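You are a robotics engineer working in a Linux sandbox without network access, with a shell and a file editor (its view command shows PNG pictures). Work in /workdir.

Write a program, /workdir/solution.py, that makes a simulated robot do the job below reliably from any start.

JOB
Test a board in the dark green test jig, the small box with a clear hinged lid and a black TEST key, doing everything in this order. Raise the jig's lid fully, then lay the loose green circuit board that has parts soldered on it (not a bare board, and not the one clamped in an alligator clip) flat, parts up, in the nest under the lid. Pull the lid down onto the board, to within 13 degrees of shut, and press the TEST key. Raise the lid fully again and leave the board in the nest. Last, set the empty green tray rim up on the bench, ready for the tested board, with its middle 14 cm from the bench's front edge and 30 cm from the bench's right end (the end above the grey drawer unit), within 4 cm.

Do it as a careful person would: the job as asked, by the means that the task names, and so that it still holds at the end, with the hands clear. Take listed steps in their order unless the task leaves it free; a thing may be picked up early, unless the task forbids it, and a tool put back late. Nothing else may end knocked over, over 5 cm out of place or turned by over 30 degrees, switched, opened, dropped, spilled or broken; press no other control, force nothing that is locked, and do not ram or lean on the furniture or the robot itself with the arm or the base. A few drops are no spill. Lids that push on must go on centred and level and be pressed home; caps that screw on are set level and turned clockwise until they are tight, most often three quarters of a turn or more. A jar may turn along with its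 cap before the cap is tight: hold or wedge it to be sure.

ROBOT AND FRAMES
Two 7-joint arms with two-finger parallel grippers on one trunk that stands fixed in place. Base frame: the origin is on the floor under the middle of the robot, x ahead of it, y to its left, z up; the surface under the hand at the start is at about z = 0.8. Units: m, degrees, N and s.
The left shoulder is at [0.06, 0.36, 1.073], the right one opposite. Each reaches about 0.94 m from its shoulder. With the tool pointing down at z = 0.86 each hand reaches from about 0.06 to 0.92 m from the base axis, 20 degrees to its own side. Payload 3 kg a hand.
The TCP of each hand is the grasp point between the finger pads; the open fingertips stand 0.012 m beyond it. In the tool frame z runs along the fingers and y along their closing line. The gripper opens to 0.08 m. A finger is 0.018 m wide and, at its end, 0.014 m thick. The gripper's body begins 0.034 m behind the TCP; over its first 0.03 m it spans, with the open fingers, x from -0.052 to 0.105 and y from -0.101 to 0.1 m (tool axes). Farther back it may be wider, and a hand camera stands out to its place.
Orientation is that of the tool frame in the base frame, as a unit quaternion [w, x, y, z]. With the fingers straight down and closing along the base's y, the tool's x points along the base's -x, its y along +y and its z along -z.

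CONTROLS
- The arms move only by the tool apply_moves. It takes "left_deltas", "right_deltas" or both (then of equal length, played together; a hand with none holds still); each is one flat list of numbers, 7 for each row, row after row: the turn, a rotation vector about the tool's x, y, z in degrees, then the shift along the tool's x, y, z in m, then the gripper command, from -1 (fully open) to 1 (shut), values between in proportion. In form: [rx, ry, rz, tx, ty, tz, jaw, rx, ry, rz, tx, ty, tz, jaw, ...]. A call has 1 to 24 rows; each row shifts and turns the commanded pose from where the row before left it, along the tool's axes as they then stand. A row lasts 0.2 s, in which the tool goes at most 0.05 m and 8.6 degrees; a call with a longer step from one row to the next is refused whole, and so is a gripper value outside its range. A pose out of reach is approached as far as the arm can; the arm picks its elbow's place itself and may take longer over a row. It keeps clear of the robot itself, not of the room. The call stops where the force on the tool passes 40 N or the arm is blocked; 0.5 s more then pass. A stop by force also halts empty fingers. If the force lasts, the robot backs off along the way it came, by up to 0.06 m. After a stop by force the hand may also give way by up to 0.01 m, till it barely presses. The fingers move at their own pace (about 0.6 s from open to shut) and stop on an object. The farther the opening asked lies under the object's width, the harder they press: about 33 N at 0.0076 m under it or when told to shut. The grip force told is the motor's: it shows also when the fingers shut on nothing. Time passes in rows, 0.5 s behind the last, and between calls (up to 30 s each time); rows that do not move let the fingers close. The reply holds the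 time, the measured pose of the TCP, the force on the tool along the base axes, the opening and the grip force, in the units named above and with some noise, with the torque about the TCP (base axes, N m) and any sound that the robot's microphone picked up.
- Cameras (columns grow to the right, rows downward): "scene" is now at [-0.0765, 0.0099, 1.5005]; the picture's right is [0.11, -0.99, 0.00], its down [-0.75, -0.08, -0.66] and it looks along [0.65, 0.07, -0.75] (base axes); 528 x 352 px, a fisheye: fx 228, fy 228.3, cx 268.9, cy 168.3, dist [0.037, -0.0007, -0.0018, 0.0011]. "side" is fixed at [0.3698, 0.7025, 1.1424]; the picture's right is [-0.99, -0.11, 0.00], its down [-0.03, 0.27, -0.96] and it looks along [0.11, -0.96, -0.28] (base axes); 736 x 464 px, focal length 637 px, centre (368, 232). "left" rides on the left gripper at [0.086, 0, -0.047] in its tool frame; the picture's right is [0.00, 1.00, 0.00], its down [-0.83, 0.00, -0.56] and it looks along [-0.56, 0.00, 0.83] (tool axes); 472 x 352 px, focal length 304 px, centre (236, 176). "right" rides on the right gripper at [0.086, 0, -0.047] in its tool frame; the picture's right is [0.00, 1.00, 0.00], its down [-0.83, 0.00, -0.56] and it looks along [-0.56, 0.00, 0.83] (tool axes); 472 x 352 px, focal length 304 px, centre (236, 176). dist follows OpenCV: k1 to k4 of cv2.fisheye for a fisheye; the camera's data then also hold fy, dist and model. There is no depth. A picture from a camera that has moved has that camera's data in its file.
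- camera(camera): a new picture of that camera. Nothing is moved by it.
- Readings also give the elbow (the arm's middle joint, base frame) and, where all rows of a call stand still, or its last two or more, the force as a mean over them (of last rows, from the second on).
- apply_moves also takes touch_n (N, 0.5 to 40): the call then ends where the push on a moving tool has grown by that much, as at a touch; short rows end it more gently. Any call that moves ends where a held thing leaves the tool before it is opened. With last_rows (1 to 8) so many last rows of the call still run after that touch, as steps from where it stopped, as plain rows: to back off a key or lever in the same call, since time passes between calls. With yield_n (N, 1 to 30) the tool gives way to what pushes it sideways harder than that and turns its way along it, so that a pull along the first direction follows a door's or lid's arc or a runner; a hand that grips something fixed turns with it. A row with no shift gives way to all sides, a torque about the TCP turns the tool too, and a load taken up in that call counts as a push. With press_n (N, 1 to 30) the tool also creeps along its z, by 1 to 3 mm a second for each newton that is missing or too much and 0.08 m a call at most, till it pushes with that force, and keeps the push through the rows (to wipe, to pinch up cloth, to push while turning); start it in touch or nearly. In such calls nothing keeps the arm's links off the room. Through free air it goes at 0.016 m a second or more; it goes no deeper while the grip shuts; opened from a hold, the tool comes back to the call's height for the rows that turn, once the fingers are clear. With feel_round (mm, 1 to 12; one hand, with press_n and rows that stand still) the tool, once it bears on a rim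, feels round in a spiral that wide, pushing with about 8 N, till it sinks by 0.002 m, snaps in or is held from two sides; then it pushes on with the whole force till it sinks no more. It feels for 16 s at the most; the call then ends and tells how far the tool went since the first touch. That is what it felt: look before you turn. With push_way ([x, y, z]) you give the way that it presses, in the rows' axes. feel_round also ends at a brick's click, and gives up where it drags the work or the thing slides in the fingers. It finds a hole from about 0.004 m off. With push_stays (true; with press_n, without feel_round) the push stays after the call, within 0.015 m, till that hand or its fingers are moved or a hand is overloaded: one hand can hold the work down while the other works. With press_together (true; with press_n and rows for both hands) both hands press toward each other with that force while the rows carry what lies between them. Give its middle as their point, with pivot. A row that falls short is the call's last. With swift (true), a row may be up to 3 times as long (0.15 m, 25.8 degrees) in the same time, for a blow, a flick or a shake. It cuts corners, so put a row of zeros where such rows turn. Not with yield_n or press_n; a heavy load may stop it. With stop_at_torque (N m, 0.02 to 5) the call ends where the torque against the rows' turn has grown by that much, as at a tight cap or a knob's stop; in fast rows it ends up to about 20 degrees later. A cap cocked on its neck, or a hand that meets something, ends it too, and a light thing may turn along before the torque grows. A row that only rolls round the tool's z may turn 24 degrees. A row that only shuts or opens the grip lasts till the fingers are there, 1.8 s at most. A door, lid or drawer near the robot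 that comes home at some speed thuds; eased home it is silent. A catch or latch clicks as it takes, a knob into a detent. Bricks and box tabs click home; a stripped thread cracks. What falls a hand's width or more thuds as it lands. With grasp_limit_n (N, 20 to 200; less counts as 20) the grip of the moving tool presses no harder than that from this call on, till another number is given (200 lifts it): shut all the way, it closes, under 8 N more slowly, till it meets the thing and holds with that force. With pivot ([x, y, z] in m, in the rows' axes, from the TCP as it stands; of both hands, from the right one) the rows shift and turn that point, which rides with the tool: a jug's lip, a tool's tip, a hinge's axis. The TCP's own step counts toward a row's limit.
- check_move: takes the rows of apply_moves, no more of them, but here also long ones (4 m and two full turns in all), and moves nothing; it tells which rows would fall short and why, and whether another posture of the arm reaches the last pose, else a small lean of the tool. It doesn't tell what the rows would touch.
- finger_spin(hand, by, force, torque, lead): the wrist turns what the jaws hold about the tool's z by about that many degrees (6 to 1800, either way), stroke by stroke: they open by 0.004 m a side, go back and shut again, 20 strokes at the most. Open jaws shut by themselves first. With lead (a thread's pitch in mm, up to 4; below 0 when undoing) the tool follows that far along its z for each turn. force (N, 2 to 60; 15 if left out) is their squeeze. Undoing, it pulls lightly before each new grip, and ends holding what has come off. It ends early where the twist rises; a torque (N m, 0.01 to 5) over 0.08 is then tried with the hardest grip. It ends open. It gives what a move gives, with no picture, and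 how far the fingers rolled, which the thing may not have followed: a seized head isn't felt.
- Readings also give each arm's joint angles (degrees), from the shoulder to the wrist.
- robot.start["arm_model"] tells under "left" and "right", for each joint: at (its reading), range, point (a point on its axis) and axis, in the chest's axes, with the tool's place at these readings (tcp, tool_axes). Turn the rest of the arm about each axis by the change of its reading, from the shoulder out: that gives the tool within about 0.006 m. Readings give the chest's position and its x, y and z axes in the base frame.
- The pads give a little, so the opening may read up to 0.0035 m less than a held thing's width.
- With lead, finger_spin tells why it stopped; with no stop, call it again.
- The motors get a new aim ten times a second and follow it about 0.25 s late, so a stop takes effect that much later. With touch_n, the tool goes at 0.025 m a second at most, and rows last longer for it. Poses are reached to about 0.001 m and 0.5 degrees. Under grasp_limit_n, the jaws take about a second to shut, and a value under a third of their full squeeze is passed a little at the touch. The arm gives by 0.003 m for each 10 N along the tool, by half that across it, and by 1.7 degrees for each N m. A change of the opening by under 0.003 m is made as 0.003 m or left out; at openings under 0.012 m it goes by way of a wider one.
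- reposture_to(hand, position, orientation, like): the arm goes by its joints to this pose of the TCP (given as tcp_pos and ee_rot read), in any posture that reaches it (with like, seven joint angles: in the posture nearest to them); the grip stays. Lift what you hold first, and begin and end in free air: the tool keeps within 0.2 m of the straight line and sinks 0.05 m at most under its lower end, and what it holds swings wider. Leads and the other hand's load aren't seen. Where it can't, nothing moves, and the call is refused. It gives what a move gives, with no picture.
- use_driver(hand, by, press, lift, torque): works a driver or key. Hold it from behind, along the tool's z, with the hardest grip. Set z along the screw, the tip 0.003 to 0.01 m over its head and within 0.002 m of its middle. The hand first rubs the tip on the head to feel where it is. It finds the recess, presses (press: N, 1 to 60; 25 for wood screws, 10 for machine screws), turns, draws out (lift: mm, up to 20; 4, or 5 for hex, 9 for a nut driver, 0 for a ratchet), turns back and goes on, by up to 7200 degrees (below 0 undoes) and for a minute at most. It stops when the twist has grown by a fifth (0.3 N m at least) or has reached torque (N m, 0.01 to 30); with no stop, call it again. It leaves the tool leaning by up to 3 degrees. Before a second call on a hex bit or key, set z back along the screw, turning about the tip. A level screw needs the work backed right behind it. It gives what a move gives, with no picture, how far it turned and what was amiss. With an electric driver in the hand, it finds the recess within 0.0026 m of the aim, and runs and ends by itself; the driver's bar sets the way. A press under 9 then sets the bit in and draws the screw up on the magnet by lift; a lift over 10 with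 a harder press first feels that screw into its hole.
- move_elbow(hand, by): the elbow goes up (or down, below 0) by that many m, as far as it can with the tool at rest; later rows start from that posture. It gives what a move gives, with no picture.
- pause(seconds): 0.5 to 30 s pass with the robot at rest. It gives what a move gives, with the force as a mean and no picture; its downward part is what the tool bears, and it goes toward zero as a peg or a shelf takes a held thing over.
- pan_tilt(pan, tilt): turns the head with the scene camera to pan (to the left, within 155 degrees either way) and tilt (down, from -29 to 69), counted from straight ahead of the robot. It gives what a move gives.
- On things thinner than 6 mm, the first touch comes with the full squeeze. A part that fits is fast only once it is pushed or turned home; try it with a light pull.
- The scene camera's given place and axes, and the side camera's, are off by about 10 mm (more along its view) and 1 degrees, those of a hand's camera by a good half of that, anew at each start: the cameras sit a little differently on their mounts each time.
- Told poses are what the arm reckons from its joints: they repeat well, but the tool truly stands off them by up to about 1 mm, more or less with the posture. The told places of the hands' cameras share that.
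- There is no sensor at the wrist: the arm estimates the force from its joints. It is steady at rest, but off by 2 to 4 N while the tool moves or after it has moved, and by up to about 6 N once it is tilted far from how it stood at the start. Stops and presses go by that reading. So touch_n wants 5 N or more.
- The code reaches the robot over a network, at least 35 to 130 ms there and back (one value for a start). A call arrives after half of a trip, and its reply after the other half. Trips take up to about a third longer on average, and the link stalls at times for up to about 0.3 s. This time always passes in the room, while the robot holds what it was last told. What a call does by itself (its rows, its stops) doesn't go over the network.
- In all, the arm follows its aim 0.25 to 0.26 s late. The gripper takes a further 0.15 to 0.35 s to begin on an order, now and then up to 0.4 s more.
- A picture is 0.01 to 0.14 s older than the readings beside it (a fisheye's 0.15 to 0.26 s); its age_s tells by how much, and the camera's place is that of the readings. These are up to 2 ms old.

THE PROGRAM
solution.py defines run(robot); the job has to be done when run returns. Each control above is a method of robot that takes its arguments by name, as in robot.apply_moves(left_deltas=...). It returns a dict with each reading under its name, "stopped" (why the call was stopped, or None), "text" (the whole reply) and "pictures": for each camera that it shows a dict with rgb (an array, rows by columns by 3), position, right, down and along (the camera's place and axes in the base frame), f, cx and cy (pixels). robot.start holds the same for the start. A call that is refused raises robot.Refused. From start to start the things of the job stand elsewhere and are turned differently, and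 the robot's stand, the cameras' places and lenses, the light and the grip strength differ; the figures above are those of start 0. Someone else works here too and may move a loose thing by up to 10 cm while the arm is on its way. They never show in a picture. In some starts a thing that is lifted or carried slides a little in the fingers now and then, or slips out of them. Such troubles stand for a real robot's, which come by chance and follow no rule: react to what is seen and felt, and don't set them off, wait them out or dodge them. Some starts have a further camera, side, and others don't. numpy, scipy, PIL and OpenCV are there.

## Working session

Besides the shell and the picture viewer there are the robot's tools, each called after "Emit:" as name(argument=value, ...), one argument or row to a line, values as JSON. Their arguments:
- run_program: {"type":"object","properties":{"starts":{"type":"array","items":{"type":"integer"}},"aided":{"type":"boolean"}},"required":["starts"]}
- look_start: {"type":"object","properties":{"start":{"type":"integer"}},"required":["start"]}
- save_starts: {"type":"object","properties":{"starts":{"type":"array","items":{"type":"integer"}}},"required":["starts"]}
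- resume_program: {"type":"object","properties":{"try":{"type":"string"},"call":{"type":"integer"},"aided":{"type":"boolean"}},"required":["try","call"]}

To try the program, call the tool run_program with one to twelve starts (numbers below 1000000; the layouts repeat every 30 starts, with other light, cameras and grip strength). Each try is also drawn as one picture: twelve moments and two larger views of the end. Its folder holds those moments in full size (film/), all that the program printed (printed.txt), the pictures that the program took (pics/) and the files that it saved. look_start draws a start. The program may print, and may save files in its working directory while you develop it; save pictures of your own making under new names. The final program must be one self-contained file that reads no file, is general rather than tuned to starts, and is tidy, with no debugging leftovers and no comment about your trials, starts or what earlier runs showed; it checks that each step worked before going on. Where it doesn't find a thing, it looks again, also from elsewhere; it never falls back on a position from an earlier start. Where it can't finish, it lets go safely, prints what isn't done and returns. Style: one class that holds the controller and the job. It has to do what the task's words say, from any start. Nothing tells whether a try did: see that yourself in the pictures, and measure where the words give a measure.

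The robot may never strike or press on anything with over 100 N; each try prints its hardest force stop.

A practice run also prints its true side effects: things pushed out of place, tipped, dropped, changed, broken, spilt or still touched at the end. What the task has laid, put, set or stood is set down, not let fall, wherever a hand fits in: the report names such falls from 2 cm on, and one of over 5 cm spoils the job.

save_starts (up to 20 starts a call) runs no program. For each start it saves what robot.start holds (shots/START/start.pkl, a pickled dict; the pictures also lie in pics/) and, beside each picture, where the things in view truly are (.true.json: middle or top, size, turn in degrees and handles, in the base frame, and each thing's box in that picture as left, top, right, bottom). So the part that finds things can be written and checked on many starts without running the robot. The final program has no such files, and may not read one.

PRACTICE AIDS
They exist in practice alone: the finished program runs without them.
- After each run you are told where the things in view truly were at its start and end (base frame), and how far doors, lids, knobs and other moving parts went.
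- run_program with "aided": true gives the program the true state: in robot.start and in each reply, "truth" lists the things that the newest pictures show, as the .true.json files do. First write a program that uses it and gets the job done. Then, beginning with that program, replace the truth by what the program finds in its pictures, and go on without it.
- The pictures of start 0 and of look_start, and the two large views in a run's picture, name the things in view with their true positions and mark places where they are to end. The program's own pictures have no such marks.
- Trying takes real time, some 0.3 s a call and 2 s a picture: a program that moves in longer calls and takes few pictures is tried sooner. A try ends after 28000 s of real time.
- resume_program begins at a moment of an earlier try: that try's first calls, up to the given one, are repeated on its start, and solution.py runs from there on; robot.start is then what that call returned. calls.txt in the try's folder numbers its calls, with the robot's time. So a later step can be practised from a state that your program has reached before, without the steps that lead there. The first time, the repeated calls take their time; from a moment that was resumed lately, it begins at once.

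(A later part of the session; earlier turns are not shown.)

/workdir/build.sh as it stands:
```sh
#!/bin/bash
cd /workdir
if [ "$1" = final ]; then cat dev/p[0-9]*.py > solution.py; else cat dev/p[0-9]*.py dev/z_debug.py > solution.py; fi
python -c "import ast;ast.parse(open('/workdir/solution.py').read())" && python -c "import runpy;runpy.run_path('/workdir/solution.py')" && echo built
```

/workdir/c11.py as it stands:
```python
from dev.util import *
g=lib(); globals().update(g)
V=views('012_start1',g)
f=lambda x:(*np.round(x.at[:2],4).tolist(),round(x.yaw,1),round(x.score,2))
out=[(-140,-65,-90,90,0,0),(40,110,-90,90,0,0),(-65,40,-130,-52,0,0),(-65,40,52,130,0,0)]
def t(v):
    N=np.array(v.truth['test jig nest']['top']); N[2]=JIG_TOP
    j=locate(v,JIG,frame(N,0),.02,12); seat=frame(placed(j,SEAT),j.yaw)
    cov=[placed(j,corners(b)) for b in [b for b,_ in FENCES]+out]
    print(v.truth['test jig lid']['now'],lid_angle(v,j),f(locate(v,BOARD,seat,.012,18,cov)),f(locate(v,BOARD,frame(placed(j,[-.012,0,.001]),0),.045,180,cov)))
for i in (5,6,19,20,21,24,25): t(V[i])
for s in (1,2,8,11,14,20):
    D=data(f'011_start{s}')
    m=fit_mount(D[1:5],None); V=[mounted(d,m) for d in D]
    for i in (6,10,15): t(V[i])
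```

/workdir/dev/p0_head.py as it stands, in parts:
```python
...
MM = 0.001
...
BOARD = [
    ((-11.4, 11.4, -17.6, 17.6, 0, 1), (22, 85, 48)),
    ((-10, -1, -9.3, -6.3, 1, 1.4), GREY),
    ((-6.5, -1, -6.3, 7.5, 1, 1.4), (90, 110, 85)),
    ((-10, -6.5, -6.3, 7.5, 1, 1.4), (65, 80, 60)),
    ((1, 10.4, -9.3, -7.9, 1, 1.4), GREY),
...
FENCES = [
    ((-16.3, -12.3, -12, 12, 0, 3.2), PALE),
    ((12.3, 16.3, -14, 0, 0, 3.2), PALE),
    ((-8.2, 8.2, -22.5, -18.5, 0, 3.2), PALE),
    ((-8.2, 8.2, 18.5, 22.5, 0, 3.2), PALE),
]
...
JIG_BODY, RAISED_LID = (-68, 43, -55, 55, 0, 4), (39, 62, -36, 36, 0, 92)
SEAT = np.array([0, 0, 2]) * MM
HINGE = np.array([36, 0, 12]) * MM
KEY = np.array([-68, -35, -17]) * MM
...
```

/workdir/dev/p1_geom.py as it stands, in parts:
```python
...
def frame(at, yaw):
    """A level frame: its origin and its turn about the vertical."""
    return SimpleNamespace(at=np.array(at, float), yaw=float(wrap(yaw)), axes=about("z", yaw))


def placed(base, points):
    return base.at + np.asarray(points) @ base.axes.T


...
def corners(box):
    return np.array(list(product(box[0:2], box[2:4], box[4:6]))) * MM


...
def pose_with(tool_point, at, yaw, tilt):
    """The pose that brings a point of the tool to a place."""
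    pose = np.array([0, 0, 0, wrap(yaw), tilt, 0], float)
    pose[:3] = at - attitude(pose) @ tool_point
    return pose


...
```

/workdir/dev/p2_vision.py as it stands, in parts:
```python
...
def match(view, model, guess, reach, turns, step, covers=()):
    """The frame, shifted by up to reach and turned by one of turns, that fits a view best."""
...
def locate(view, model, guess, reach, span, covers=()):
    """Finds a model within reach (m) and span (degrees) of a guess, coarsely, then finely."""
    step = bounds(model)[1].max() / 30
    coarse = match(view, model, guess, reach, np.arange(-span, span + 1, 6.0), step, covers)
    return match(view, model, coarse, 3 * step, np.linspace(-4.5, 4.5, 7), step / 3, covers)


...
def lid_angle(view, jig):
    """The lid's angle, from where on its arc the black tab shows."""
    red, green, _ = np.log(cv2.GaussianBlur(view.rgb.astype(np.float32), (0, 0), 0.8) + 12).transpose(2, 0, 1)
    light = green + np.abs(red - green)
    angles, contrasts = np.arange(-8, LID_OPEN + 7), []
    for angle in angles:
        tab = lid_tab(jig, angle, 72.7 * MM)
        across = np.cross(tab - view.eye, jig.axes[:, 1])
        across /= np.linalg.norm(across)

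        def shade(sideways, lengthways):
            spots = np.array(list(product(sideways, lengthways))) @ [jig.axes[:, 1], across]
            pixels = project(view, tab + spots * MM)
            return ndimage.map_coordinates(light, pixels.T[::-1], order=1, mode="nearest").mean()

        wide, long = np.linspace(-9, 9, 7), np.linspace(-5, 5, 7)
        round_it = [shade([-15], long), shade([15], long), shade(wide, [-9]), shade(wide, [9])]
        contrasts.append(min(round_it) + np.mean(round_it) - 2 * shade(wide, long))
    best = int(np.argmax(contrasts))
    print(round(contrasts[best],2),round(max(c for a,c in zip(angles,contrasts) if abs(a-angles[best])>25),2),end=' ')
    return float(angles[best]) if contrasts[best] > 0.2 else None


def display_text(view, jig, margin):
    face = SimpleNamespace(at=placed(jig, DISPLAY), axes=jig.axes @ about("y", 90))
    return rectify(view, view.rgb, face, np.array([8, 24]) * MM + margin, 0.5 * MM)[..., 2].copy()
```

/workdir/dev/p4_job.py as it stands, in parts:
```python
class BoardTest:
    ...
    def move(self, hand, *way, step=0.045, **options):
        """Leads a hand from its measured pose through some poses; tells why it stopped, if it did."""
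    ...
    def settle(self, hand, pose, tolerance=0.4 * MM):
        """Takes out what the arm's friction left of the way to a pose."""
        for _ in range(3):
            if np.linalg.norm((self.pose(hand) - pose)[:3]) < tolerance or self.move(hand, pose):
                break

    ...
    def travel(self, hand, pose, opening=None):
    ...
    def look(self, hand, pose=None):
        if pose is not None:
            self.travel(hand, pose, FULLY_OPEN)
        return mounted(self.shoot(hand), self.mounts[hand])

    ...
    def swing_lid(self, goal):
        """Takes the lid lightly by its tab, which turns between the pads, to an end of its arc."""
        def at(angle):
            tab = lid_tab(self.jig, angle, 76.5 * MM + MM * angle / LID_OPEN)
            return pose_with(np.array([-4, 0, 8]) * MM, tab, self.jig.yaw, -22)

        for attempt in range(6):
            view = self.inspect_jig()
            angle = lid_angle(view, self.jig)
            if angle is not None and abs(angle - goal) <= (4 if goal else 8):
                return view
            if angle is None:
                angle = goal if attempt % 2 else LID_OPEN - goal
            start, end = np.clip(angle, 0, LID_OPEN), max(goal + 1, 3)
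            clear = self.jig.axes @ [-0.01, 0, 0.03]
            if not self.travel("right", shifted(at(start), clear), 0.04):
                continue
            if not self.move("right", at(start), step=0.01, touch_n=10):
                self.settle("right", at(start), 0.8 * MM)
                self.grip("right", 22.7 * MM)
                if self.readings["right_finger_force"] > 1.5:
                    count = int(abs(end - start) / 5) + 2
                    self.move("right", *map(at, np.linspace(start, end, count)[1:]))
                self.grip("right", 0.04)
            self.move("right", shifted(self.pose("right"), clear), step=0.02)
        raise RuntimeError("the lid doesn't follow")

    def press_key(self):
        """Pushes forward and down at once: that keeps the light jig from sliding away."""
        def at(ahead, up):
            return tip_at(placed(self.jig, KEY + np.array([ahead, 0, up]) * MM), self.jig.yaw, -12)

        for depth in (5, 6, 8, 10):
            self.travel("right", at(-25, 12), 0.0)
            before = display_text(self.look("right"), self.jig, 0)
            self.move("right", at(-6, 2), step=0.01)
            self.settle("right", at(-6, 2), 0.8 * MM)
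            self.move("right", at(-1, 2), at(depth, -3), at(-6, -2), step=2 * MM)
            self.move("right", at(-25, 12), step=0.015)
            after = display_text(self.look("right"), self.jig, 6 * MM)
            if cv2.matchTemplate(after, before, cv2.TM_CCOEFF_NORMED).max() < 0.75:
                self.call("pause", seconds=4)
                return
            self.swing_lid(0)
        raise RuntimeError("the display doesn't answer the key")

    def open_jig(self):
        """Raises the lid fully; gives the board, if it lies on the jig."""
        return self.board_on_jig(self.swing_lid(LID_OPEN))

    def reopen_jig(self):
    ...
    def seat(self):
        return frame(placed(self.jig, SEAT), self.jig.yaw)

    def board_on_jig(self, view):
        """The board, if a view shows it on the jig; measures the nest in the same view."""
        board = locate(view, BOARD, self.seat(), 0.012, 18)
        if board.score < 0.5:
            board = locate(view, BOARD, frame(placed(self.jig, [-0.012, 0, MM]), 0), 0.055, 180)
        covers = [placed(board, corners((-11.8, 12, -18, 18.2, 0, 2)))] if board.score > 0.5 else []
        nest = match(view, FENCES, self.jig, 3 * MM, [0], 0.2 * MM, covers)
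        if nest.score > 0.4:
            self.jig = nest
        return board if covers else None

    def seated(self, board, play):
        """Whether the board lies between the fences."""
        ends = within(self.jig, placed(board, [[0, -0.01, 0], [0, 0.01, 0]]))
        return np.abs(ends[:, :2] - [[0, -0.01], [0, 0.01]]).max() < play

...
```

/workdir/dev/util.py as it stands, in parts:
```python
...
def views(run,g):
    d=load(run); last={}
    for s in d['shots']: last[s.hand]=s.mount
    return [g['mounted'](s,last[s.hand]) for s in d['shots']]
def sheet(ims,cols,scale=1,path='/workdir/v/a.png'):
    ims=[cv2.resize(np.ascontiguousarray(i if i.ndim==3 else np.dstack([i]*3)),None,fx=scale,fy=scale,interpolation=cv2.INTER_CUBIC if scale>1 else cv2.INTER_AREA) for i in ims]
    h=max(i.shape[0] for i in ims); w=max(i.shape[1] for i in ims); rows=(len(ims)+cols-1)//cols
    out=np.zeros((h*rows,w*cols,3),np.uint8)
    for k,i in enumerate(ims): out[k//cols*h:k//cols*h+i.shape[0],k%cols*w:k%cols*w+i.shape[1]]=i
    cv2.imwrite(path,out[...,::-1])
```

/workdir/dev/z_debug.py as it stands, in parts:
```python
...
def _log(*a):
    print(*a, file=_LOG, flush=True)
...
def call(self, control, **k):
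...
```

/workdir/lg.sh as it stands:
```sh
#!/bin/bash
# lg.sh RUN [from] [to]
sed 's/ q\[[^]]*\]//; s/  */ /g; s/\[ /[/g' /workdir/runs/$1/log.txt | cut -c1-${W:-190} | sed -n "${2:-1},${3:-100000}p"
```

```bash
cd /workdir; python - <<'E'
p='dev/p2_vision.py'; s=open(p).read()
s=s.replace("light = green + np.abs(red - green)","light = red + 3 * np.maximum(green - red, 0)")
open(p,'w').write(s)
E
sed -i 's/,f(locate(v,BOARD,seat,.012,18,cov)),f(locate.*$/)/' c11.py; python c11.py | paste - - - 
```

```text
0.91 0.51 -0.0 -6.0	3.22 0.68 99.4 99.0	3.22 0.36 99.4 99.0
3.22 0.35 99.4 99.0	1.04 0.3 0.3 -5.0	0.97 0.24 0.3 -8.0
3.08 0.29 98.2 98.0	0.93 0.27 -0.0 0.0	1.02 0.47 -0.0 -6.0
2.08 0.68 99.6 99.0	1.53 0.33 -0.0 -1.0	1.4 0.24 -0.0 -5.0
2.09 0.51 99.8 98.0	1.29 0.2 -0.0 -1.0	1.28 0.25 -0.0 -6.0
2.16 0.44 99.0 98.0	1.32 0.3 -0.0 -2.0	1.25 0.35 -0.0 -6.0
2.35 0.61 100.0 98.0	1.26 0.16 -0.0 0.0	1.33 0.19 -0.0 -5.0
2.5 0.44 99.4 98.0	1.44 0.28 -0.0 -1.0	1.39 0.21 -0.0 -3.0
2.06 0.48 100.0 100.0		
```

```bash
cd /workdir; python - <<'E'
p='dev/p2_vision.py'; s=open(p).read()
i=s.index("    print(round(contrasts"); j=s.index("\n",i)+1
s=s[:i]+s[j:]
s=s.replace("contrasts[best] > 0.2","contrasts[best] > 0.5")
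open(p,'w').write(s)
p='dev/p0_head.py'; s=open(p).read()
s=s.replace('''SEAT = np''','''BESIDE_JIG = [(-140, -65, -90, 90, 0, 0), (40, 110, -90, 90, 0, 0),
              (-65, 40, -130, -52, 0, 0), (-65, 40, 52, 130, 0, 0)]
SEAT = np''')
open(p,'w').write(s)
p='dev/p4_job.py'; s=open(p).read()
old=s[s.index("    def press_key(self):"):s.index("    def open_jig")]
new='''    def press_key(self):
        """Pushes forward and down at once: that keeps the light jig from sliding away."""
        def at(ahead, up):
            spot = placed(self.jig, KEY + np.array([ahead, 0, up]) * MM)
            return pose_with(np.array([-9, 0, 12]) * MM, spot, self.jig.yaw, -12)

        def display(margin):
            self.travel("right", at(-12, 8), 0.0)
            return display_text(self.look("right"), self.jig, margin)

        before = display(0)
        for depth in (5, 6, 7, 9):
            self.move("right", at(-6, 2), step=5 * MM)
            self.settle("right", at(-6, 2), 0.8 * MM)
            self.move("right", at(-1, 2), at(depth, -3), at(-6, -2), step=2 * MM)
            self.move("right", at(-12, 8), step=0.01)
            self.call("pause", seconds=4)
            self.swing_lid(0)
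            if cv2.matchTemplate(display(6 * MM), before, cv2.TM_CCOEFF_NORMED).max() < 0.75:
                return
        raise RuntimeError("the display doesn't answer the key")

'''
s=s.replace(old,new)
old=s[s.index("        board = locate(view, BOARD, self.seat(), 0.012, 18)"):s.index("    def seated")]
new='''        ignored = [placed(self.jig, corners(box)) for box in BESIDE_JIG + [box for box, _ in FENCES]]
        board = locate(view, BOARD, self.seat(), 0.012, 18, ignored)
        if board.score < 0.45:
            board = locate(view, BOARD, frame(placed(self.jig, [-0.012, 0, MM]), 0), 0.045, 180, ignored)
        covers = [placed(board, corners((-11.8, 12, -18, 18.2, 0, 2)))] if board.score > 0.45 else []
        nest = match(view, FENCES, self.jig, 3 * MM, [0], 0.2 * MM, covers)
        if nest.score > 0.4:
            self.jig = nest
        return board if covers else None

'''
s=s.replace(old,new)
s=s.replace("if angle is not None and abs(angle - goal) <= (4 if goal else 8):","if angle is not None and (angle >= goal - 3 if goal else angle <= 4):")
open(p,'w').write(s)
E
sed -i 's/def match(view, model, guess, reach, turns, step, covers=()):\n    r = _match/&/' dev/z_debug.py
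cat >> dev/z_debug.py <<'E'
_mt = cv2.matchTemplate
def _mt2(a, b, m):
    r = _mt(a, b, m)
    if a.ndim == 2: _log("    display corr", round(float(r.max()), 2))
    return r
cv2.matchTemplate = _mt2
E
./build.sh
```

```text
built
```

Emit:
run_program(
  starts=[0,3,6,8],
  aided=true,
)

```text
start 0: the program ran to its end; ended at 294 s after 192 calls; force stops 6, the hardest at 54 N; side effects: none; picture: runs/013_start0/film.png
truly, at the start (base frame, m): test jig lid middle [0.645, -0.16, 0.851], turned to -0.0 degrees (shut 0.0, open 100.0); finished circuit board middle [0.64, 0.15, 0.805], turned -90.0 degrees; test jig nest top [0.646, -0.16, 0.841], turned -90.0 degrees; test key middle [0.58, -0.195, 0.822], slid to -0.0 (shut 0.0, open 0.002); green pass tray middle [0.465, -0.118, 0.807], turned -78.0 degrees; workbench middle [0.75, 0.35, 0.4], turned -90.0 degrees; alligator clip lever middle [0.676, 0.238, 0.863], turned to -0.1 degrees (shut 0.0, open 22.0); reflow hot plate middle [0.66, 0.03, 0.836], turned -90.0 degrees; alligator clip middle [0.684, 0.238, 0.86], turned to 0.0 degrees (shut 0.0, open 90.0); board test jig cord middle [0.635, -0.314, 0.818]; hot plate switch middle [0.592, -0.008, 0.83], turned to -12.0 degrees (shut -12.0, open 12.0); board test jig plug middle [0.635, -0.438, 0.838], turned -180.0 degrees; board test jig middle [0.635, -0.16, 0.827], turned -90.0 degrees; helping hands bar middle [0.706, 0.298, 0.867], turned to 0.0 degrees (shut 0.0, open 35.0); antistatic brush middle [0.568, 0.035, 0.808], turned -90.0 degrees; soldering iron middle [0.627, 0.409, 0.939], turned 4.0 degrees
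truly, at the end (base frame, m): test jig lid middle [0.689, -0.16, 0.887], turned to 100.0 degrees (shut 0.0, open 100.0); finished circuit board middle [0.649, -0.161, 0.844], turned -90.0 degrees; test jig nest top [0.646, -0.16, 0.841], turned -90.0 degrees; test key middle [0.58, -0.195, 0.822], slid to -0.0 (shut 0.0, open 0.002); green pass tray middle [0.465, -0.118, 0.807], turned -78.0 degrees; workbench middle [0.75, 0.35, 0.4], turned -90.0 degrees; soldering iron middle [0.627, 0.409, 0.939], turned 4.0 degrees; board test jig plug middle [0.635, -0.438, 0.838], turned 180.0 degrees; iron rest middle [0.657, 0.452, 0.899], turned -90.0 degrees; iron cord middle [0.636, 0.686, 0.851]; board test jig cord middle [0.635, -0.314, 0.818]; tweezers arm middle [0.619, 0.284, 0.807], turned to -0.0 degrees (shut 0.0, open 2.0); tweezers middle [0.617, 0.285, 0.804], turned -90.0 degrees; helping hands bar middle [0.706, 0.298, 0.867], turned to 0.0 degrees (shut 0.0, open 35.0); solder paste syringe middle [0.65, 0.272, 0.815], turned -90.0 degrees; reflow hot plate plug middle [0.745, -0.438, 0.838], turned 180.0 degrees
truly, parts that move: test jig lid turns from 0 (shut) to 100 (open) degrees: -0 at the start, -0 to 100 on the way, 100 at the end; test key slides from 0 (shut) to 2 (open) mm: -0 at the start, -0 to -0 on the way, -0 at the end; alligator clip lever turns from 0 (shut) to 22 (open) degrees: -0.1 at the start, -0.1 to -0.1 on the way, -0.1 at the end; alligator clip turns from 0 (shut) to 90 (open) degrees: 0 at the start, 0 to 0 on the way, 0 at the end; hot plate switch turns from -12 (shut) to 12 (open) degrees: -12 at the start, -12 to -12 on the way, -12 at the end; helping hands bar turns from 0 (shut) to 35 (open) degrees: 0 at the start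, 0 to 0 on the way, 0 at the end; alligator clip lever turns from -3 (shut) to 22 (open) degrees: -0.2 at the start, -0.2 to -0.2 on the way, -0.2 at the end; cleaner start key slides from 0 (shut) to 2 (open) mm: -0 at the start, -0 to -0 on the way, -0 at the end
Stopped: the board doesn't get into the nest. Not done: lay the board in the nest; pull the lid down; press the TEST key; raise the lid again, the board left in the nest; set the tray ready.

start 3: the program ran to its end; ended at 275 s after 177 calls; force stops 0; side effects: none; picture: runs/013_start3/film.png
truly, at the start (base frame, m): test jig lid middle [0.645, -0.06, 0.851], turned to -0.0 degrees (shut 0.0, open 100.0); finished circuit board middle [0.64, 0.25, 0.805], turned -90.0 degrees; test jig nest top [0.646, -0.06, 0.841], turned -90.0 degrees; test key middle [0.58, -0.095, 0.822], slid to -0.0 (shut 0.0, open 0.002); green pass tray middle [0.45, 0.016, 0.807], turned 11.0 degrees; workbench middle [0.75, 0.45, 0.4], turned -90.0 degrees; alligator clip lever middle [0.676, 0.338, 0.863], turned to -0.1 degrees (shut 0.0, open 22.0); board test jig plug middle [0.635, -0.338, 0.838], turned -180.0 degrees; alligator clip middle [0.684, 0.338, 0.86], turned to 0.0 degrees (shut 0.0, open 90.0); reflow hot plate middle [0.66, 0.13, 0.836], turned -90.0 degrees; helping hands bar middle [0.706, 0.398, 0.867], turned to 0.0 degrees (shut 0.0, open 35.0); soldering iron middle [0.627, 0.509, 0.939], turned 4.0 degrees; hot plate switch middle [0.592, 0.092, 0.83], turned to -12.0 degrees (shut -12.0, open 12.0); board test jig cord middle [0.635, -0.214, 0.818]; reflow hot plate plug middle [0.745, -0.338, 0.838], turned 180.0 degrees; antistatic brush middle [0.568, 0.135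, 0.808], turned -90.0 degrees
truly, at the end (base frame, m): test jig lid middle [0.692, -0.056, 0.887], turned to 100.0 degrees (shut 0.0, open 100.0); finished circuit board middle [0.65, -0.056, 0.843], turned -88.0 degrees; test jig nest top [0.649, -0.057, 0.841], turned -89.0 degrees; test key middle [0.584, -0.094, 0.822], slid to -0.0 (shut 0.0, open 0.002); green pass tray middle [0.438, -0.099, 0.807], turned 11.0 degrees; workbench middle [0.75, 0.45, 0.4], turned -90.0 degrees; soldering iron middle [0.627, 0.509, 0.939], turned 4.0 degrees; prototype circuit board middle [0.633, 0.454, 0.851], turned -88.0 degrees; bare circuit board middle [0.581, 0.447, 0.803], turned 90.0 degrees; iron rest middle [0.657, 0.552, 0.899], turned -90.0 degrees; board test jig plug middle [0.635, -0.338, 0.838], turned 180.0 degrees; tweezers arm middle [0.619, 0.384, 0.807], turned to -0.0 degrees (shut 0.0, open 2.0); tweezers middle [0.617, 0.385, 0.804], turned -90.0 degrees; alligator clip lever middle [0.676, 0.338, 0.863], turned to -0.1 degrees (shut 0.0, open 22.0); solder paste syringe middle [0.65, 0.372, 0.815], turned -90.0 degrees; helping hands bar middle [0.706, 0.398, 0.867], turned to 0.0 degrees (shut 0.0, open 35.0)
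truly, parts that move: test jig lid turns from 0 (shut) to 100 (open) degrees: -0 at the start, -0 to 100 on the way, 100 at the end; test key slides from 0 (shut) to 2 (open) mm: -0 at the start, -0 to -0 on the way, -0 at the end; alligator clip lever turns from 0 (shut) to 22 (open) degrees: -0.1 at the start, -0.1 to -0.1 on the way, -0.1 at the end; alligator clip turns from 0 (shut) to 90 (open) degrees: 0 at the start, 0 to 0 on the way, 0 at the end; helping hands bar turns from 0 (shut) to 35 (open) degrees: 0 at the start, 0 to 0 on the way, 0 at the end; hot plate switch turns from -12 (shut) to 12 (open) degrees: -12 at the start, -12 to -12 on the way, -12 at the end; alligator clip lever turns from -3 (shut) to 22 (open) degrees: -0.2 at the start, -0.2 to -0.2 on the way, -0.2 at the end; cleaner start key slides from 0 (shut) to 2 (open) mm: -0 at the start, -0 to -0 on the way, -0 at the end
The board is tested and lies in the open jig; the tray stands ready.

start 6: the program ran to its end; ended at 262 s after 156 calls; force stops 0; side effects: none; picture: runs/013_start6/film.png
truly, at the start (base frame, m): test jig lid middle [0.645, -0.06, 0.851], turned to -0.0 degrees (shut 0.0, open 100.0); finished circuit board middle [0.64, 0.25, 0.805], turned -90.0 degrees; test jig nest top [0.646, -0.06, 0.841], turned -90.0 degrees; test key middle [0.58, -0.095, 0.822], slid to -0.0 (shut 0.0, open 0.002); green pass tray middle [0.435, 0.067, 0.807], turned 112.0 degrees; workbench middle [0.75, 0.45, 0.4], turned -90.0 degrees; alligator clip lever middle [0.676, 0.338, 0.863], turned to -0.1 degrees (shut 0.0, open 22.0); alligator clip middle [0.684, 0.338, 0.86], turned to 0.0 degrees (shut 0.0, open 90.0); reflow hot plate middle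 [0.66, 0.13, 0.836], turned -90.0 degrees; hot plate switch middle [0.592, 0.092, 0.83], turned to -12.0 degrees (shut -12.0, open 12.0); antistatic brush middle [0.568, 0.135, 0.808], turned -90.0 degrees; helping hands bar middle [0.706, 0.398, 0.867], turned to 0.0 degrees (shut 0.0, open 35.0); tweezers middle [0.617, 0.385, 0.804], turned -90.0 degrees; solder paste syringe middle [0.65, 0.372, 0.815], turned -90.0 degrees; tweezers arm middle [0.619, 0.384, 0.807], turned to -0.0 degrees (shut 0.0, open 2.0); soldering iron middle [0.627, 0.508, 0.939], turned 4.0 degrees
truly, at the end (base frame, m): test jig lid middle [0.69, -0.058, 0.887], turned to 98.3 degrees (shut 0.0, open 100.0); finished circuit board middle [0.647, -0.059, 0.843], turned -88.0 degrees; test jig nest top [0.648, -0.059, 0.841], turned -89.0 degrees; test key middle [0.583, -0.095, 0.822], slid to -0.0 (shut 0.0, open 0.002); green pass tray middle [0.438, -0.1, 0.807], turned 112.0 degrees; workbench middle [0.75, 0.45, 0.4], turned -90.0 degrees; soldering iron middle [0.627, 0.508, 0.939], turned 4.0 degrees; iron rest middle [0.657, 0.552, 0.899], turned -90.0 degrees; board test jig plug middle [0.635, -0.338, 0.838], turned 180.0 degrees; tweezers arm middle [0.619, 0.384, 0.807], turned to -0.0 degrees (shut 0.0, open 2.0); tweezers middle [0.617, 0.385, 0.804], turned -90.0 degrees; alligator clip lever middle [0.676, 0.338, 0.863], turned to -0.1 degrees (shut 0.0, open 22.0); solder paste syringe middle [0.65, 0.372, 0.815], turned -90.0 degrees; helping hands bar middle [0.706, 0.398, 0.867], turned to 0.0 degrees (shut 0.0, open 35.0); alligator clip middle [0.684, 0.338, 0.86], turned to 0.0 degrees (shut 0.0, open 90.0); helping hands stand middle [0.715, 0.392, 0.833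], turned -90.0 degrees
truly, parts that move: test jig lid turns from 0 (shut) to 100 (open) degrees: -0 at the start, -0 to 100 on the way, 98.3 at the end; test key slides from 0 (shut) to 2 (open) mm: -0 at the start, -0 to -0 on the way, -0 at the end; alligator clip lever turns from 0 (shut) to 22 (open) degrees: -0.1 at the start, -0.1 to -0.1 on the way, -0.1 at the end; alligator clip turns from 0 (shut) to 90 (open) degrees: 0 at the start, 0 to 0 on the way, 0 at the end; hot plate switch turns from -12 (shut) to 12 (open) degrees: -12 at the start, -12 to -12 on the way, -12 at the end; helping hands bar turns from 0 (shut) to 35 (open) degrees: 0 at the start, 0 to 0 on the way, 0 at the end; tweezers arm turns from 0 (shut) to 2 (open) degrees: -0 at the start, -0 to -0 on the way, -0 at the end; alligator clip lever turns from -3 (shut) to 22 (open) degrees: -0.2 at the start, -0.2 to -0.2 on the way, -0.2 at the end
The board is tested and lies in the open jig; the tray stands ready.

start 8: the program ran to its end; ended at 265 s after 179 calls; force stops 0; side effects: none; picture: runs/013_start8/film.png
truly, at the start (base frame, m): test jig lid middle [0.695, -0.16, 0.851], turned to -0.0 degrees (shut 0.0, open 100.0); finished circuit board middle [0.69, 0.15, 0.805], turned -90.0 degrees; test jig nest top [0.696, -0.16, 0.841], turned -90.0 degrees; test key middle [0.63, -0.195, 0.822], slid to -0.0 (shut 0.0, open 0.002); green pass tray middle [0.511, -0.041, 0.807], turned -157.0 degrees; workbench middle [0.8, 0.35, 0.4], turned -90.0 degrees; alligator clip lever middle [0.726, 0.238, 0.863], turned to -0.1 degrees (shut 0.0, open 22.0); alligator clip middle [0.734, 0.238, 0.86], turned to 0.0 degrees (shut 0.0, open 90.0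); soldering iron middle [0.677, 0.409, 0.939], turned 4.0 degrees; helping hands bar middle [0.756, 0.298, 0.867], turned to 0.0 degrees (shut 0.0, open 35.0); alligator clip lever middle [0.707, 0.351, 0.858], turned to -0.2 degrees (shut -3.0, open 22.0); alligator clip middle [0.721, 0.351, 0.855], turned to -0.0 degrees (shut 0.0, open 90.0); prototype circuit board middle [0.683, 0.354, 0.851], turned -88.0 degrees; solder paste syringe middle [0.7, 0.272, 0.815], turned -90.0 degrees; tweezers arm middle [0.669, 0.284, 0.807], turned to -0.0 degrees (shut 0.0, open 2.0); tweezers middle [0.667, 0.285, 0.804], turned -90.0 degrees
truly, at the end (base frame, m): test jig lid middle [0.739, -0.159, 0.887], turned to 99.6 degrees (shut 0.0, open 100.0); finished circuit board middle [0.697, -0.159, 0.843], turned -89.0 degrees; test jig nest top [0.696, -0.159, 0.841], turned -90.0 degrees; test key middle [0.631, -0.194, 0.822], slid to -0.0 (shut 0.0, open 0.002); green pass tray middle [0.487, -0.198, 0.807], turned -157.0 degrees; workbench middle [0.8, 0.35, 0.4], turned -90.0 degrees; soldering iron middle [0.677, 0.409, 0.939], turned 4.0 degrees; board test jig plug middle [0.685, -0.438, 0.838], turned 180.0 degrees; iron rest middle [0.707, 0.452, 0.899], turned -90.0 degrees; iron cord middle [0.686, 0.686, 0.851]; board test jig cord middle [0.686, -0.314, 0.818]; tweezers middle [0.667, 0.285, 0.804], turned -90.0 degrees
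truly, parts that move: test jig lid turns from 0 (shut) to 100 (open) degrees: -0 at the start, -0 to 100 on the way, 99.6 at the end; test key slides from 0 (shut) to 2 (open) mm: -0 at the start, -0 to -0 on the way, -0 at the end; alligator clip lever turns from 0 (shut) to 22 (open) degrees: -0.1 at the start, -0.1 to -0.1 on the way, -0.1 at the end; alligator clip turns from 0 (shut) to 90 (open) degrees: 0 at the start, 0 to 0 on the way, 0 at the end; helping hands bar turns from 0 (shut) to 35 (open) degrees: 0 at the start, 0 to 0 on the way, 0 at the end; alligator clip lever turns from -3 (shut) to 22 (open) degrees: -0.2 at the start, -0.2 to -0.2 on the way, -0.2 at the end; alligator clip turns from 0 (shut) to 90 (open) degrees: -0 at the start, -0 to -0 on the way, -0 at the end; tweezers arm turns from 0 (shut) to 2 (open) degrees: -0 at the start, -0 to -0 on the way, -0 at the end
The board is tested and lies in the open jig; the tray stands ready.
```

```bash
cd /workdir; for r in 013_start3 013_start8; do ./lg.sh $r | sed -n '/> press_key/,/> reopen_jig/p' | cut -c1-150; done; cat > c11.py <<'E'
from dev.util import *
g=lib(); globals().update(g)
ims=[]
for r in ('013_start3','013_start6','013_start8'):
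    V=views(r,g)
    ims+=[v.rgb for v in V if v.opening<0.002][:2]
sheet(ims,3,0.9)
E
python c11.py
```

```text
> press_key 
 #128 t187 apply r 0.5551 -0.0931 0.8389 [0 -12 0] o0.0/21 F[0 0 0] 
 #129 cam right i=29 B=[0.647, -0.058, 0.843] y-89.0 t0 N=[0.647, -0.059, 0.841] y-90.0 t L=0.3 T=[0.45, 0.016, 0.807] y11.0 t0
 #130 t188 apply r 0.5621 -0.0950 0.8342 [0 -12 0] o0.0/21 F[1 -1 2] 
 #131 t189 apply r 0.5613 -0.0938 0.8341 [1 -12 0] o0.0/21 F[0 -2 1] 
 #132 t192 apply r 0.5617 -0.0943 0.8295 [0 -12 0] o0.0/21 F[1 -1 1] 
 #133 t193 apply r 0.5559 -0.0949 0.8401 [1 -12 0] o0.0/22 F[1 0 0] 
 #134 t198 pause r 0.5557 -0.0945 0.8400 [1 -12 0] o0.0/21 F[0 1 0] 
 > swing_lid 0
 > inspect_jig 
 #135 t200 apply r 0.6640 -0.0588 0.9731 [0 13 0] o80.0/0 F[-1 1 -1] 
 #136 cam right i=30 B=[0.649, -0.058, 0.843] y-89.0 t0 N=[0.648, -0.059, 0.841] y-89.0 t L=0.3 T=[0.45, 0.016, 0.807] y11.0 t0
 < inspect_jig view
 < lid_angle -8.0000
 < swing_lid view
 #137 t203 apply r 0.5570 -0.0940 0.8407 [1 -12 0] o0.0/32 F[1 0 1] 
 #138 cam right i=31 B=[0.649, -0.058, 0.843] y-89.0 t0 N=[0.648, -0.059, 0.841] y-89.0 t L=0.3 T=[0.45, 0.016, 0.807] y11.0 t0
 display corr 0.46
> reopen_jig 
> press_key 
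 #139 t196 apply r 0.6024 -0.1942 0.8403 [0 -12 0] o0.0/27 F[1 0 0] 
 #140 cam right i=26 B=[0.695, -0.159, 0.843] y-89.0 t0 N=[0.695, -0.159, 0.841] y-90.0 t L=0.3 T=[0.511, -0.041, 0.807] y-157.0 t0
 #141 t196 apply r 0.6089 -0.1944 0.8336 [0 -12 0] o0.0/27 F[-1 -1 -1] 
 #142 t200 apply r 0.6088 -0.1941 0.8295 [0 -12 0] o0.0/26 F[1 0 -1] 
 #143 t201 apply r 0.6025 -0.1943 0.8401 [0 -12 0] o0.0/26 F[2 0 -3] 
 #144 t205 pause r 0.6027 -0.1943 0.8400 [0 -12 0] o0.0/26 F[2 0 -3] 
 > swing_lid 0
 > inspect_jig 
 #145 t207 apply r 0.7123 -0.1580 0.9733 [0 13 0] o79.2/0 F[2 0 -2] 
 #146 cam right i=27 B=[0.696, -0.159, 0.843] y-88.0 t0 N=[0.696, -0.159, 0.841] y-89.0 t L=0.3 T=[0.511, -0.041, 0.807] y-157.0 t0
 < inspect_jig view
 < lid_angle -2.0000
 < swing_lid view
 #147 t211 apply r 0.6030 -0.1937 0.8407 [0 -12 0] o0.0/24 F[1 0 -1] 
 #148 cam right i=28 B=[0.696, -0.159, 0.843] y-88.0 t0 N=[0.696, -0.159, 0.841] y-89.0 t L=0.3 T=[0.511, -0.041, 0.807] y-157.0 t0
 display corr 0.5
> reopen_jig 
```

View /workdir/v/a.png

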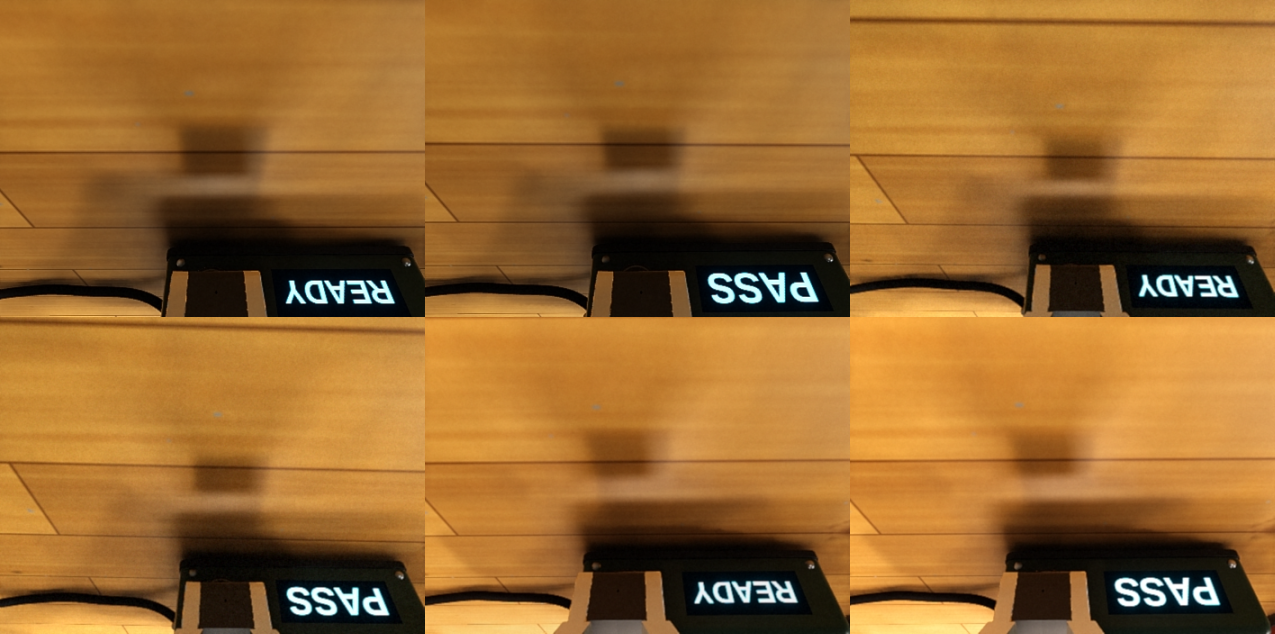

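```bash
cd /workdir; W=170 ./lg.sh 013_start0 | sed -n '/> seat_board/,$p' | sed 's/ N=.*//' | head -150
```

```text
> seat_board <0.6382 0.1463 0.8020 y-0.4 s0.66>
 > plan_grasp <0.6382 0.1463 0.8020 y-0.4 s0.66> {} []
 #63 t98 apply r 0.6653 -0.0375 1.0742 [-28 19 -4] o80.0/0 F[2 -6 0] STOP stopped in row 2 (left hand): the force on the tool passed its limit at 40 N (the readings 
 #64 t101 apply r 0.4040 -0.4816 1.0991 [1 0 0] o80.0/0 F[2 -2 0] 
 < plan_grasp grasp('edges', 90, 20) left direct=False goal=<0.5200 0.1500 0.8000 y0.0>
 > refind_board left <0.6382 0.1463 0.8020 y-0.4 s0.66>
 #67 t105 apply l 0.6477 0.1474 0.9133 [0 16 0] o80.0/0 F[2 2 0] 
 #68 cam left i=24 B=[0.64, 0.15, 0.805] y-90.0 t0
 < refind_board <0.6389 0.1492 0.8020 y0.2 s0.74>
 > plan_grasp <0.6389 0.1492 0.8020 y0.2 s0.74> [left] []
 < plan_grasp grasp('edges', 90, 20) left direct=False goal=<0.5200 0.1500 0.8000 y0.0>
 > pick_board <0.6389 0.1492 0.8020 y0.2 s0.74> grasp('edges', 90, 20) left direct=False goal=<0.5200 0.1500 0.8000 y0.0>
 #70 t109 apply l 0.6379 0.1411 0.9066 [90 20 0] o36.3/0 F[3 0 1] 
 #71 t113 apply l 0.6399 0.1410 0.8378 [90 20 0] o36.3/0 F[0 1 0] {'touch_n': 12} 
 #72 cam left i=25 B=[0.64, 0.15, 0.805] y-90.0 t0
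 < triangulate [[0.6395 0.1494 0.8017],0.0011]
 #73 t114 apply l 0.6397 0.1412 0.8212 [90 20 0] o36.3/0 F[1 1 0] 
 > touch_down left [0.6396 0.1411 0.816 90.1881 20. 0. ] 0.0050
 #74 t115 apply l 0.6396 0.1415 0.8173 [90 20 0] o36.3/0 F[3 2 0] {'touch_n': 5} STOP stopped in row 5 (left hand): the force on the tool changed by as much as was asked;
 < touch_down 0.0013
 #75 t116 apply l 0.6397 0.1414 0.8173 [90 20 0] o36.3/0 F[2 2 2] 
 #76 t117 apply l 0.6394 0.1414 0.8172 [90 20 0] o21.9/16 F[2 1 2] 
 < pick_board <0.6394 0.1494 0.8017 y0.1>
 > put_board <0.6394 0.1494 0.8017 y0.1> grasp('edges', 90, 20) left direct=False goal=<0.5200 0.1500 0.8000 y0.0>
 > carry left [0.52 0.142 0.8235 90. 20.0301 -0.1548] arr
 #77 t120 apply l 0.5210 0.1418 0.8321 [90 20 0] o21.9/16 F[1 2 -1] 
 #78 t121 apply l 0.5197 0.1418 0.8198 [90 20 0] o21.9/16 F[3 0 1] 
 #79 t122 apply l 0.5197 0.1419 0.8200 [90 20 0] o21.9/16 F[3 0 1] 
 #80 t123 apply l 0.5198 0.1418 0.8188 [90 20 0] o21.9/16 F[2 1 2] 
 #81 t124 apply l 0.5210 0.1419 0.8197 [90 20 0] o21.9/15 F[1 1 1] 
 > touch_down left [0.521 0.1419 0.8155 90.0549 20.0301 -0.1548] 0.0060
 #82 t125 apply l 0.5213 0.1429 0.8145 [90 20 0] o21.9/16 F[0 0 0] {'touch_n': 5} STOP stopped in row 6 (left hand): the force on the tool changed by as much as was asked
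 < touch_down -0.0010
 > release left 0.0360
 #83 t126 apply l 0.5213 0.1429 0.8145 [90 20 0] o35.9/0 F[1 -1 -1] {'grasp_limit_n': 200} 
 #84 t128 apply l 0.5203 0.1423 0.8440 [90 20 0] o35.9/0 F[4 2 0] 
 < put_board <0.5213 0.1509 0.8000 y0.1>
 > plan_grasp <0.5213 0.1509 0.8000 y0.1> {} []
 #85 t133 apply l 0.4000 0.4794 1.1013 [0 0 0] o35.9/0 F[1 1 0] 
 #86 t136 repos l 0.3998 0.4798 1.1016 [0 0 0] o35.9/0 F[1 0 -1] 
 < plan_grasp grasp('socket', 0, -13) right direct=True goal=<0.6437 -0.1595 0.8410 y0.3>
 > refind_board right <0.5213 0.1509 0.8000 y0.1>
 #89 t141 apply r 0.5308 0.1510 0.9113 [0 16 0] o80.0/0 F[-1 -2 1] 
 #90 cam right i=26 B=[0.521, 0.152, 0.802] y-89.0 t0
 < refind_board <0.5191 0.1523 0.8000 y1.0 s0.73>
 > plan_grasp <0.5191 0.1523 0.8000 y1.0 s0.73> [right] []
 < plan_grasp grasp('socket', 0, -13) right direct=True goal=<0.6437 -0.1595 0.8410 y0.3>
 > pick_board <0.5191 0.1523 0.8000 y1.0 s0.73> grasp('socket', 0, -13) right direct=True goal=<0.6437 -0.1595 0.8410 y0.3>
 #92 t143 apply r 0.5159 0.1666 0.9053 [1 -13 0] o15.4/0 F[1 -2 1] 
 #93 t147 apply r 0.5145 0.1661 0.8380 [1 -13 0] o15.4/0 F[1 -1 0] {'touch_n': 12} 
 #94 cam right i=27 B=[0.521, 0.152, 0.802] y-89.0 t0
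 < triangulate [[0.5191 0.1521 0.8 ],0.0003]
 #95 t148 apply r 0.5151 0.1672 0.8199 [1 -13 0] o15.4/0 F[2 -2 2] 
 #96 t148 apply r 0.5151 0.1658 0.8214 [1 -13 0] o15.4/0 F[3 -2 1] 
 #97 t149 apply r 0.5147 0.1663 0.8204 [1 -13 0] o15.4/0 F[1 -3 0] 
 #98 t150 apply r 0.5150 0.1665 0.8213 [1 -13 0] o15.4/0 F[2 -2 0] 
 > touch_down right [0.5149 0.1664 0.8158 1.0207 -13. 0. ] 0.0050
 #99 t152 apply r 0.5145 0.1669 0.8151 [1 -13 0] o15.4/0 F[1 -1 1] {'touch_n': 5} STOP stopped in row 6 (right hand): the force on the tool changed by as much as was aske
 < touch_down -0.0007
 #100 t153 apply r 0.5145 0.1667 0.8152 [1 -13 0] o6.2/27 F[1 -1 0] {'grasp_limit_n': 20} 
 < pick_board <0.5191 0.1524 0.8000 y1.1>
 > put_board <0.5191 0.1524 0.8000 y1.1> grasp('socket', 0, -13) right direct=True goal=<0.6437 -0.1595 0.8410 y0.3>
 > carry right [0.6393 -0.1452 0.8642 0.3431 -13.0971 -0.1208] arr
 #101 t159 apply r 0.5283 -0.0633 0.8314 [0 -13 0] o6.2/27 F[3 1 1] 
 #102 t162 apply r 0.6055 -0.1458 0.8639 [0 -13 0] o0.0/0 F[-1 -1 0] STOP stopped in row 17 (right hand): the held thing left the tool; the commanded pose is now th 
 < carry stopped in row 17 (right hand): the held thing left the tool
 > release right 0.0150
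 #103 t164 apply r 0.6054 -0.1457 0.8637 [0 -13 0] o15.0/0 F[-1 -1 0] {'grasp_limit_n': 200} 
 #104 t165 apply r 0.6060 -0.1459 0.8942 [0 -13 0] o15.0/0 F[3 -1 -2] 
 < put_board <0.6098 -0.1601 0.8000 y0.0>
 > refind_board right <0.6098 -0.1601 0.8000 y0.0>
 > inspect_jig 
 #105 t167 apply r 0.6611 -0.1592 0.9731 [0 13 0] o79.8/0 F[1 -2 -1] 
 #106 cam right i=28 B=[0.595, -0.159, 0.842] y-90.0 t0
 < inspect_jig view
 > board_on_jig view
 match1 4 <0.6438 -0.1595 0.8390 y0.3 s0.93> d=[0.4 -0. ]
 < board_on_jig <0.5926 -0.1593 0.8400 y0.4 s0.71>
 < refind_board <0.5926 -0.1593 0.8400 y0.4 s0.71>
 > plan_grasp <0.5926 -0.1593 0.8400 y0.4 s0.71> [right] []
 < plan_grasp grasp('socket', 0, -13) right direct=True goal=<0.6438 -0.1595 0.8410 y0.3>
 > pick_board <0.5926 -0.1593 0.8400 y0.4 s0.71> grasp('socket', 0, -13) right direct=True goal=<0.6438 -0.1595 0.8410 y0.3>
 #108 t171 apply r 0.5882 -0.1450 0.9457 [1 -13 0] o15.2/0 F[0 -2 0] 
 #109 t174 apply r 0.5893 -0.1449 0.8779 [1 -13 0] o15.2/0 F[2 -1 0] {'touch_n': 12} 
 #110 cam right i=29 B=[0.595, -0.159, 0.842] y-90.0 t0
 < triangulate [[0.5926 -0.1591 0.84 ],0.0003]
 #111 t175 apply r 0.5888 -0.1452 0.8602 [0 -13 0] o15.2/0 F[2 0 -1] 
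 #112 t176 apply r 0.5883 -0.1445 0.8609 [0 -13 0] o15.2/0 F[2 -1 -2] 
 #113 t177 apply r 0.5883 -0.1445 0.8609 [0 -13 0] o15.2/0 F[2 0 -1] 
 #114 t178 apply r 0.5884 -0.1447 0.8609 [0 -13 0] o15.2/0 F[2 0 -2] 
 > touch_down right [0.5886 -0.1448 0.8557 0.4375 -13. 0. ] 0.0050
 #115 t179 apply r 0.5887 -0.1446 0.8550 [0 -13 0] o15.2/0 F[3 -1 1] {'touch_n': 5} STOP stopped in row 5 (right hand): the force on the tool changed by as much as was as
 < touch_down -0.0007
 #116 t180 apply r 0.5887 -0.1447 0.8551 [0 -13 0] o6.2/30 F[2 -1 0] {'grasp_limit_n': 20} 
 < pick_board <0.5926 -0.1590 0.8400 y0.5>
 > put_board <0.5926 -0.1590 0.8400 y0.5> grasp('socket', 0, -13) right direct=True goal=<0.6438 -0.1595 0.8410 y0.3>
 > carry right [0.64 -0.1451 0.8641 0.3405 -13.2119 -0.0542] arr
 #117 t182 apply r 0.6399 -0.1460 0.8641 [0 -13 0] o6.2/31 F[-1 -1 -2] 
 #118 cam right i=30 B=[0.647, -0.16, 0.852] y-90.0 t2
 match1 1 <0.6457 -0.1600 0.8390 y0.3 s0.52> d=[1.9 -0.5]
 #119 t183 apply r 0.6418 -0.1452 0.8604 [0 -13 0] o6.2/30 F[-1 -2 -2] 
 #120 t184 apply r 0.6417 -0.1453 0.8603 [0 -13 0] o6.2/31 F[0 -2 -2] 
 #121 t185 apply r 0.6420 -0.1463 0.8594 [0 -13 0] o6.2/30 F[1 -2 -1] 
 #122 t186 apply r 0.6418 -0.1455 0.8603 [0 -13 0] o6.2/30 F[2 -4 -2] 
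 > touch_down right [0.6418 -0.1455 0.8561 0.3509 -13.2119 -0.0406] 0.0060
 #123 t187 apply r 0.6421 -0.1451 0.8569 [0 -13 0] o6.2/30 F[1 -3 -2] {'touch_n': 5} STOP stopped in row 5 (right hand): the force on the tool changed by as much as was a
 < touch_down 0.0008
 > release right 0.0150
 #124 t188 apply r 0.6421 -0.1451 0.8568 [0 -13 0] o15.2/0 F[1 -2 -2] {'grasp_limit_n': 200} 
 #125 t189 apply r 0.6418 -0.1457 0.8870 [0 -13 0] o15.2/0 F[1 -2 -2] 
 < put_board <0.6460 -0.1594 0.8000 y0.4>
 > refind_board right <0.6460 -0.1594 0.8000 y0.4>
 > inspect_jig 
 #126 t191 apply r 0.6619 -0.1589 0.9736 [0 13 0] o79.8/0 F[1 -3 -2] 
 #127 cam right i=31 B=[0.649, -0.161, 0.844] y-90.0 t6
 < inspect_jig view
 > board_on_jig view
 match1 4 <0.6436 -0.1593 0.8390 y0.4 s0.88> d=[0.3 0. ]
 < board_on_jig <0.6467 -0.1607 0.8410 y0.7 s0.70>
 < refind_board <0.6467 -0.1607 0.8410 y0.7 s0.70>
 > plan_grasp <0.6467 -0.1607 0.8410 y0.7 s0.70> [right] []
 < plan_grasp grasp('socket', 0, -19) right direct=True goal=<0.6436 -0.1593 0.8410 y0.4>
 > pick_board <0.6467 -0.1607 0.8410 y0.7 s0.70> grasp('socket', 0, -19) right direct=True goal=<0.6436 -0.1593 0.8410 y0.4>
 #129 t194 apply r 0.6411 -0.1466 0.9475 [1 -19 0] o14.5/0 F[1 -1 -1] 
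 #130 t198 apply r 0.6412 -0.1466 0.8791 [1 -19 0] o14.5/0 F[1 -3 1] {'touch_n': 12} 
 #131 cam right i=32 B=[0.649, -0.161, 0.844] y-90.0 t6
 < triangulate [[0.6466 -0.1607 0.8411],0.0001]
 < pick_board None
 > refind_board right <0.6467 -0.1607 0.8410 y0.7 s0.70>
 > inspect_jig 
 #132 t200 apply r 0.6618 -0.1592 0.9735 [1 13 0] o79.8/0 F[0 -2 0] 
 #133 cam right i=33 B=[0.649, -0.161, 0.844] y-90.0 t6
 < inspect_jig view
 > board_on_jig view
 match1 4 <0.6436 -0.1592 0.8390 y0.4 s0.90> d=[0.3 0. ]
 < board_on_jig <0.6467 -0.1605 0.8410 y0.8 s0.72>
 < refind_board <0.6467 -0.1605 0.8410 y0.8 s0.72>
 > plan_grasp <0.6467 -0.1605 0.8410 y0.8 s0.72> [right] [[socket,0,-19]]
 < plan_grasp grasp('socket', 0, -19) right direct=True goal=<0.6436 -0.1592 0.8410 y0.4>
 > pick_board <0.6467 -0.1605 0.8410 y0.8 s0.72> grasp('socket', 0, -19) right direct=True goal=<0.6436 -0.1592 0.8410 y0.4>
 #135 t204 apply r 0.6410 -0.1462 0.9469 [1 -19 0] o15.4/0 F[1 -1 -2] 
 #136 t207 apply r 0.6416 -0.1461 0.8797 [1 -19 0] o15.4/0 F[3 0 0] {'touch_n': 12} 
 #137 cam right i=34 B=[0.649, -0.161, 0.844] y-90.0 t6
 < triangulate [[0.6465 -0.1606 0.8417],0.0003]
 < pick_board None
 > refind_board right <0.6467 -0.1605 0.8410 y0.8 s0.72>
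 > inspect_jig 
 #138 t210 apply r 0.6611 -0.1589 0.9738 [1 13 0] o80.0/0 F[0 -3 0] 
 #139 cam right i=35 B=[0.649, -0.161, 0.844] y-90.0 t6
 < inspect_jig view
```

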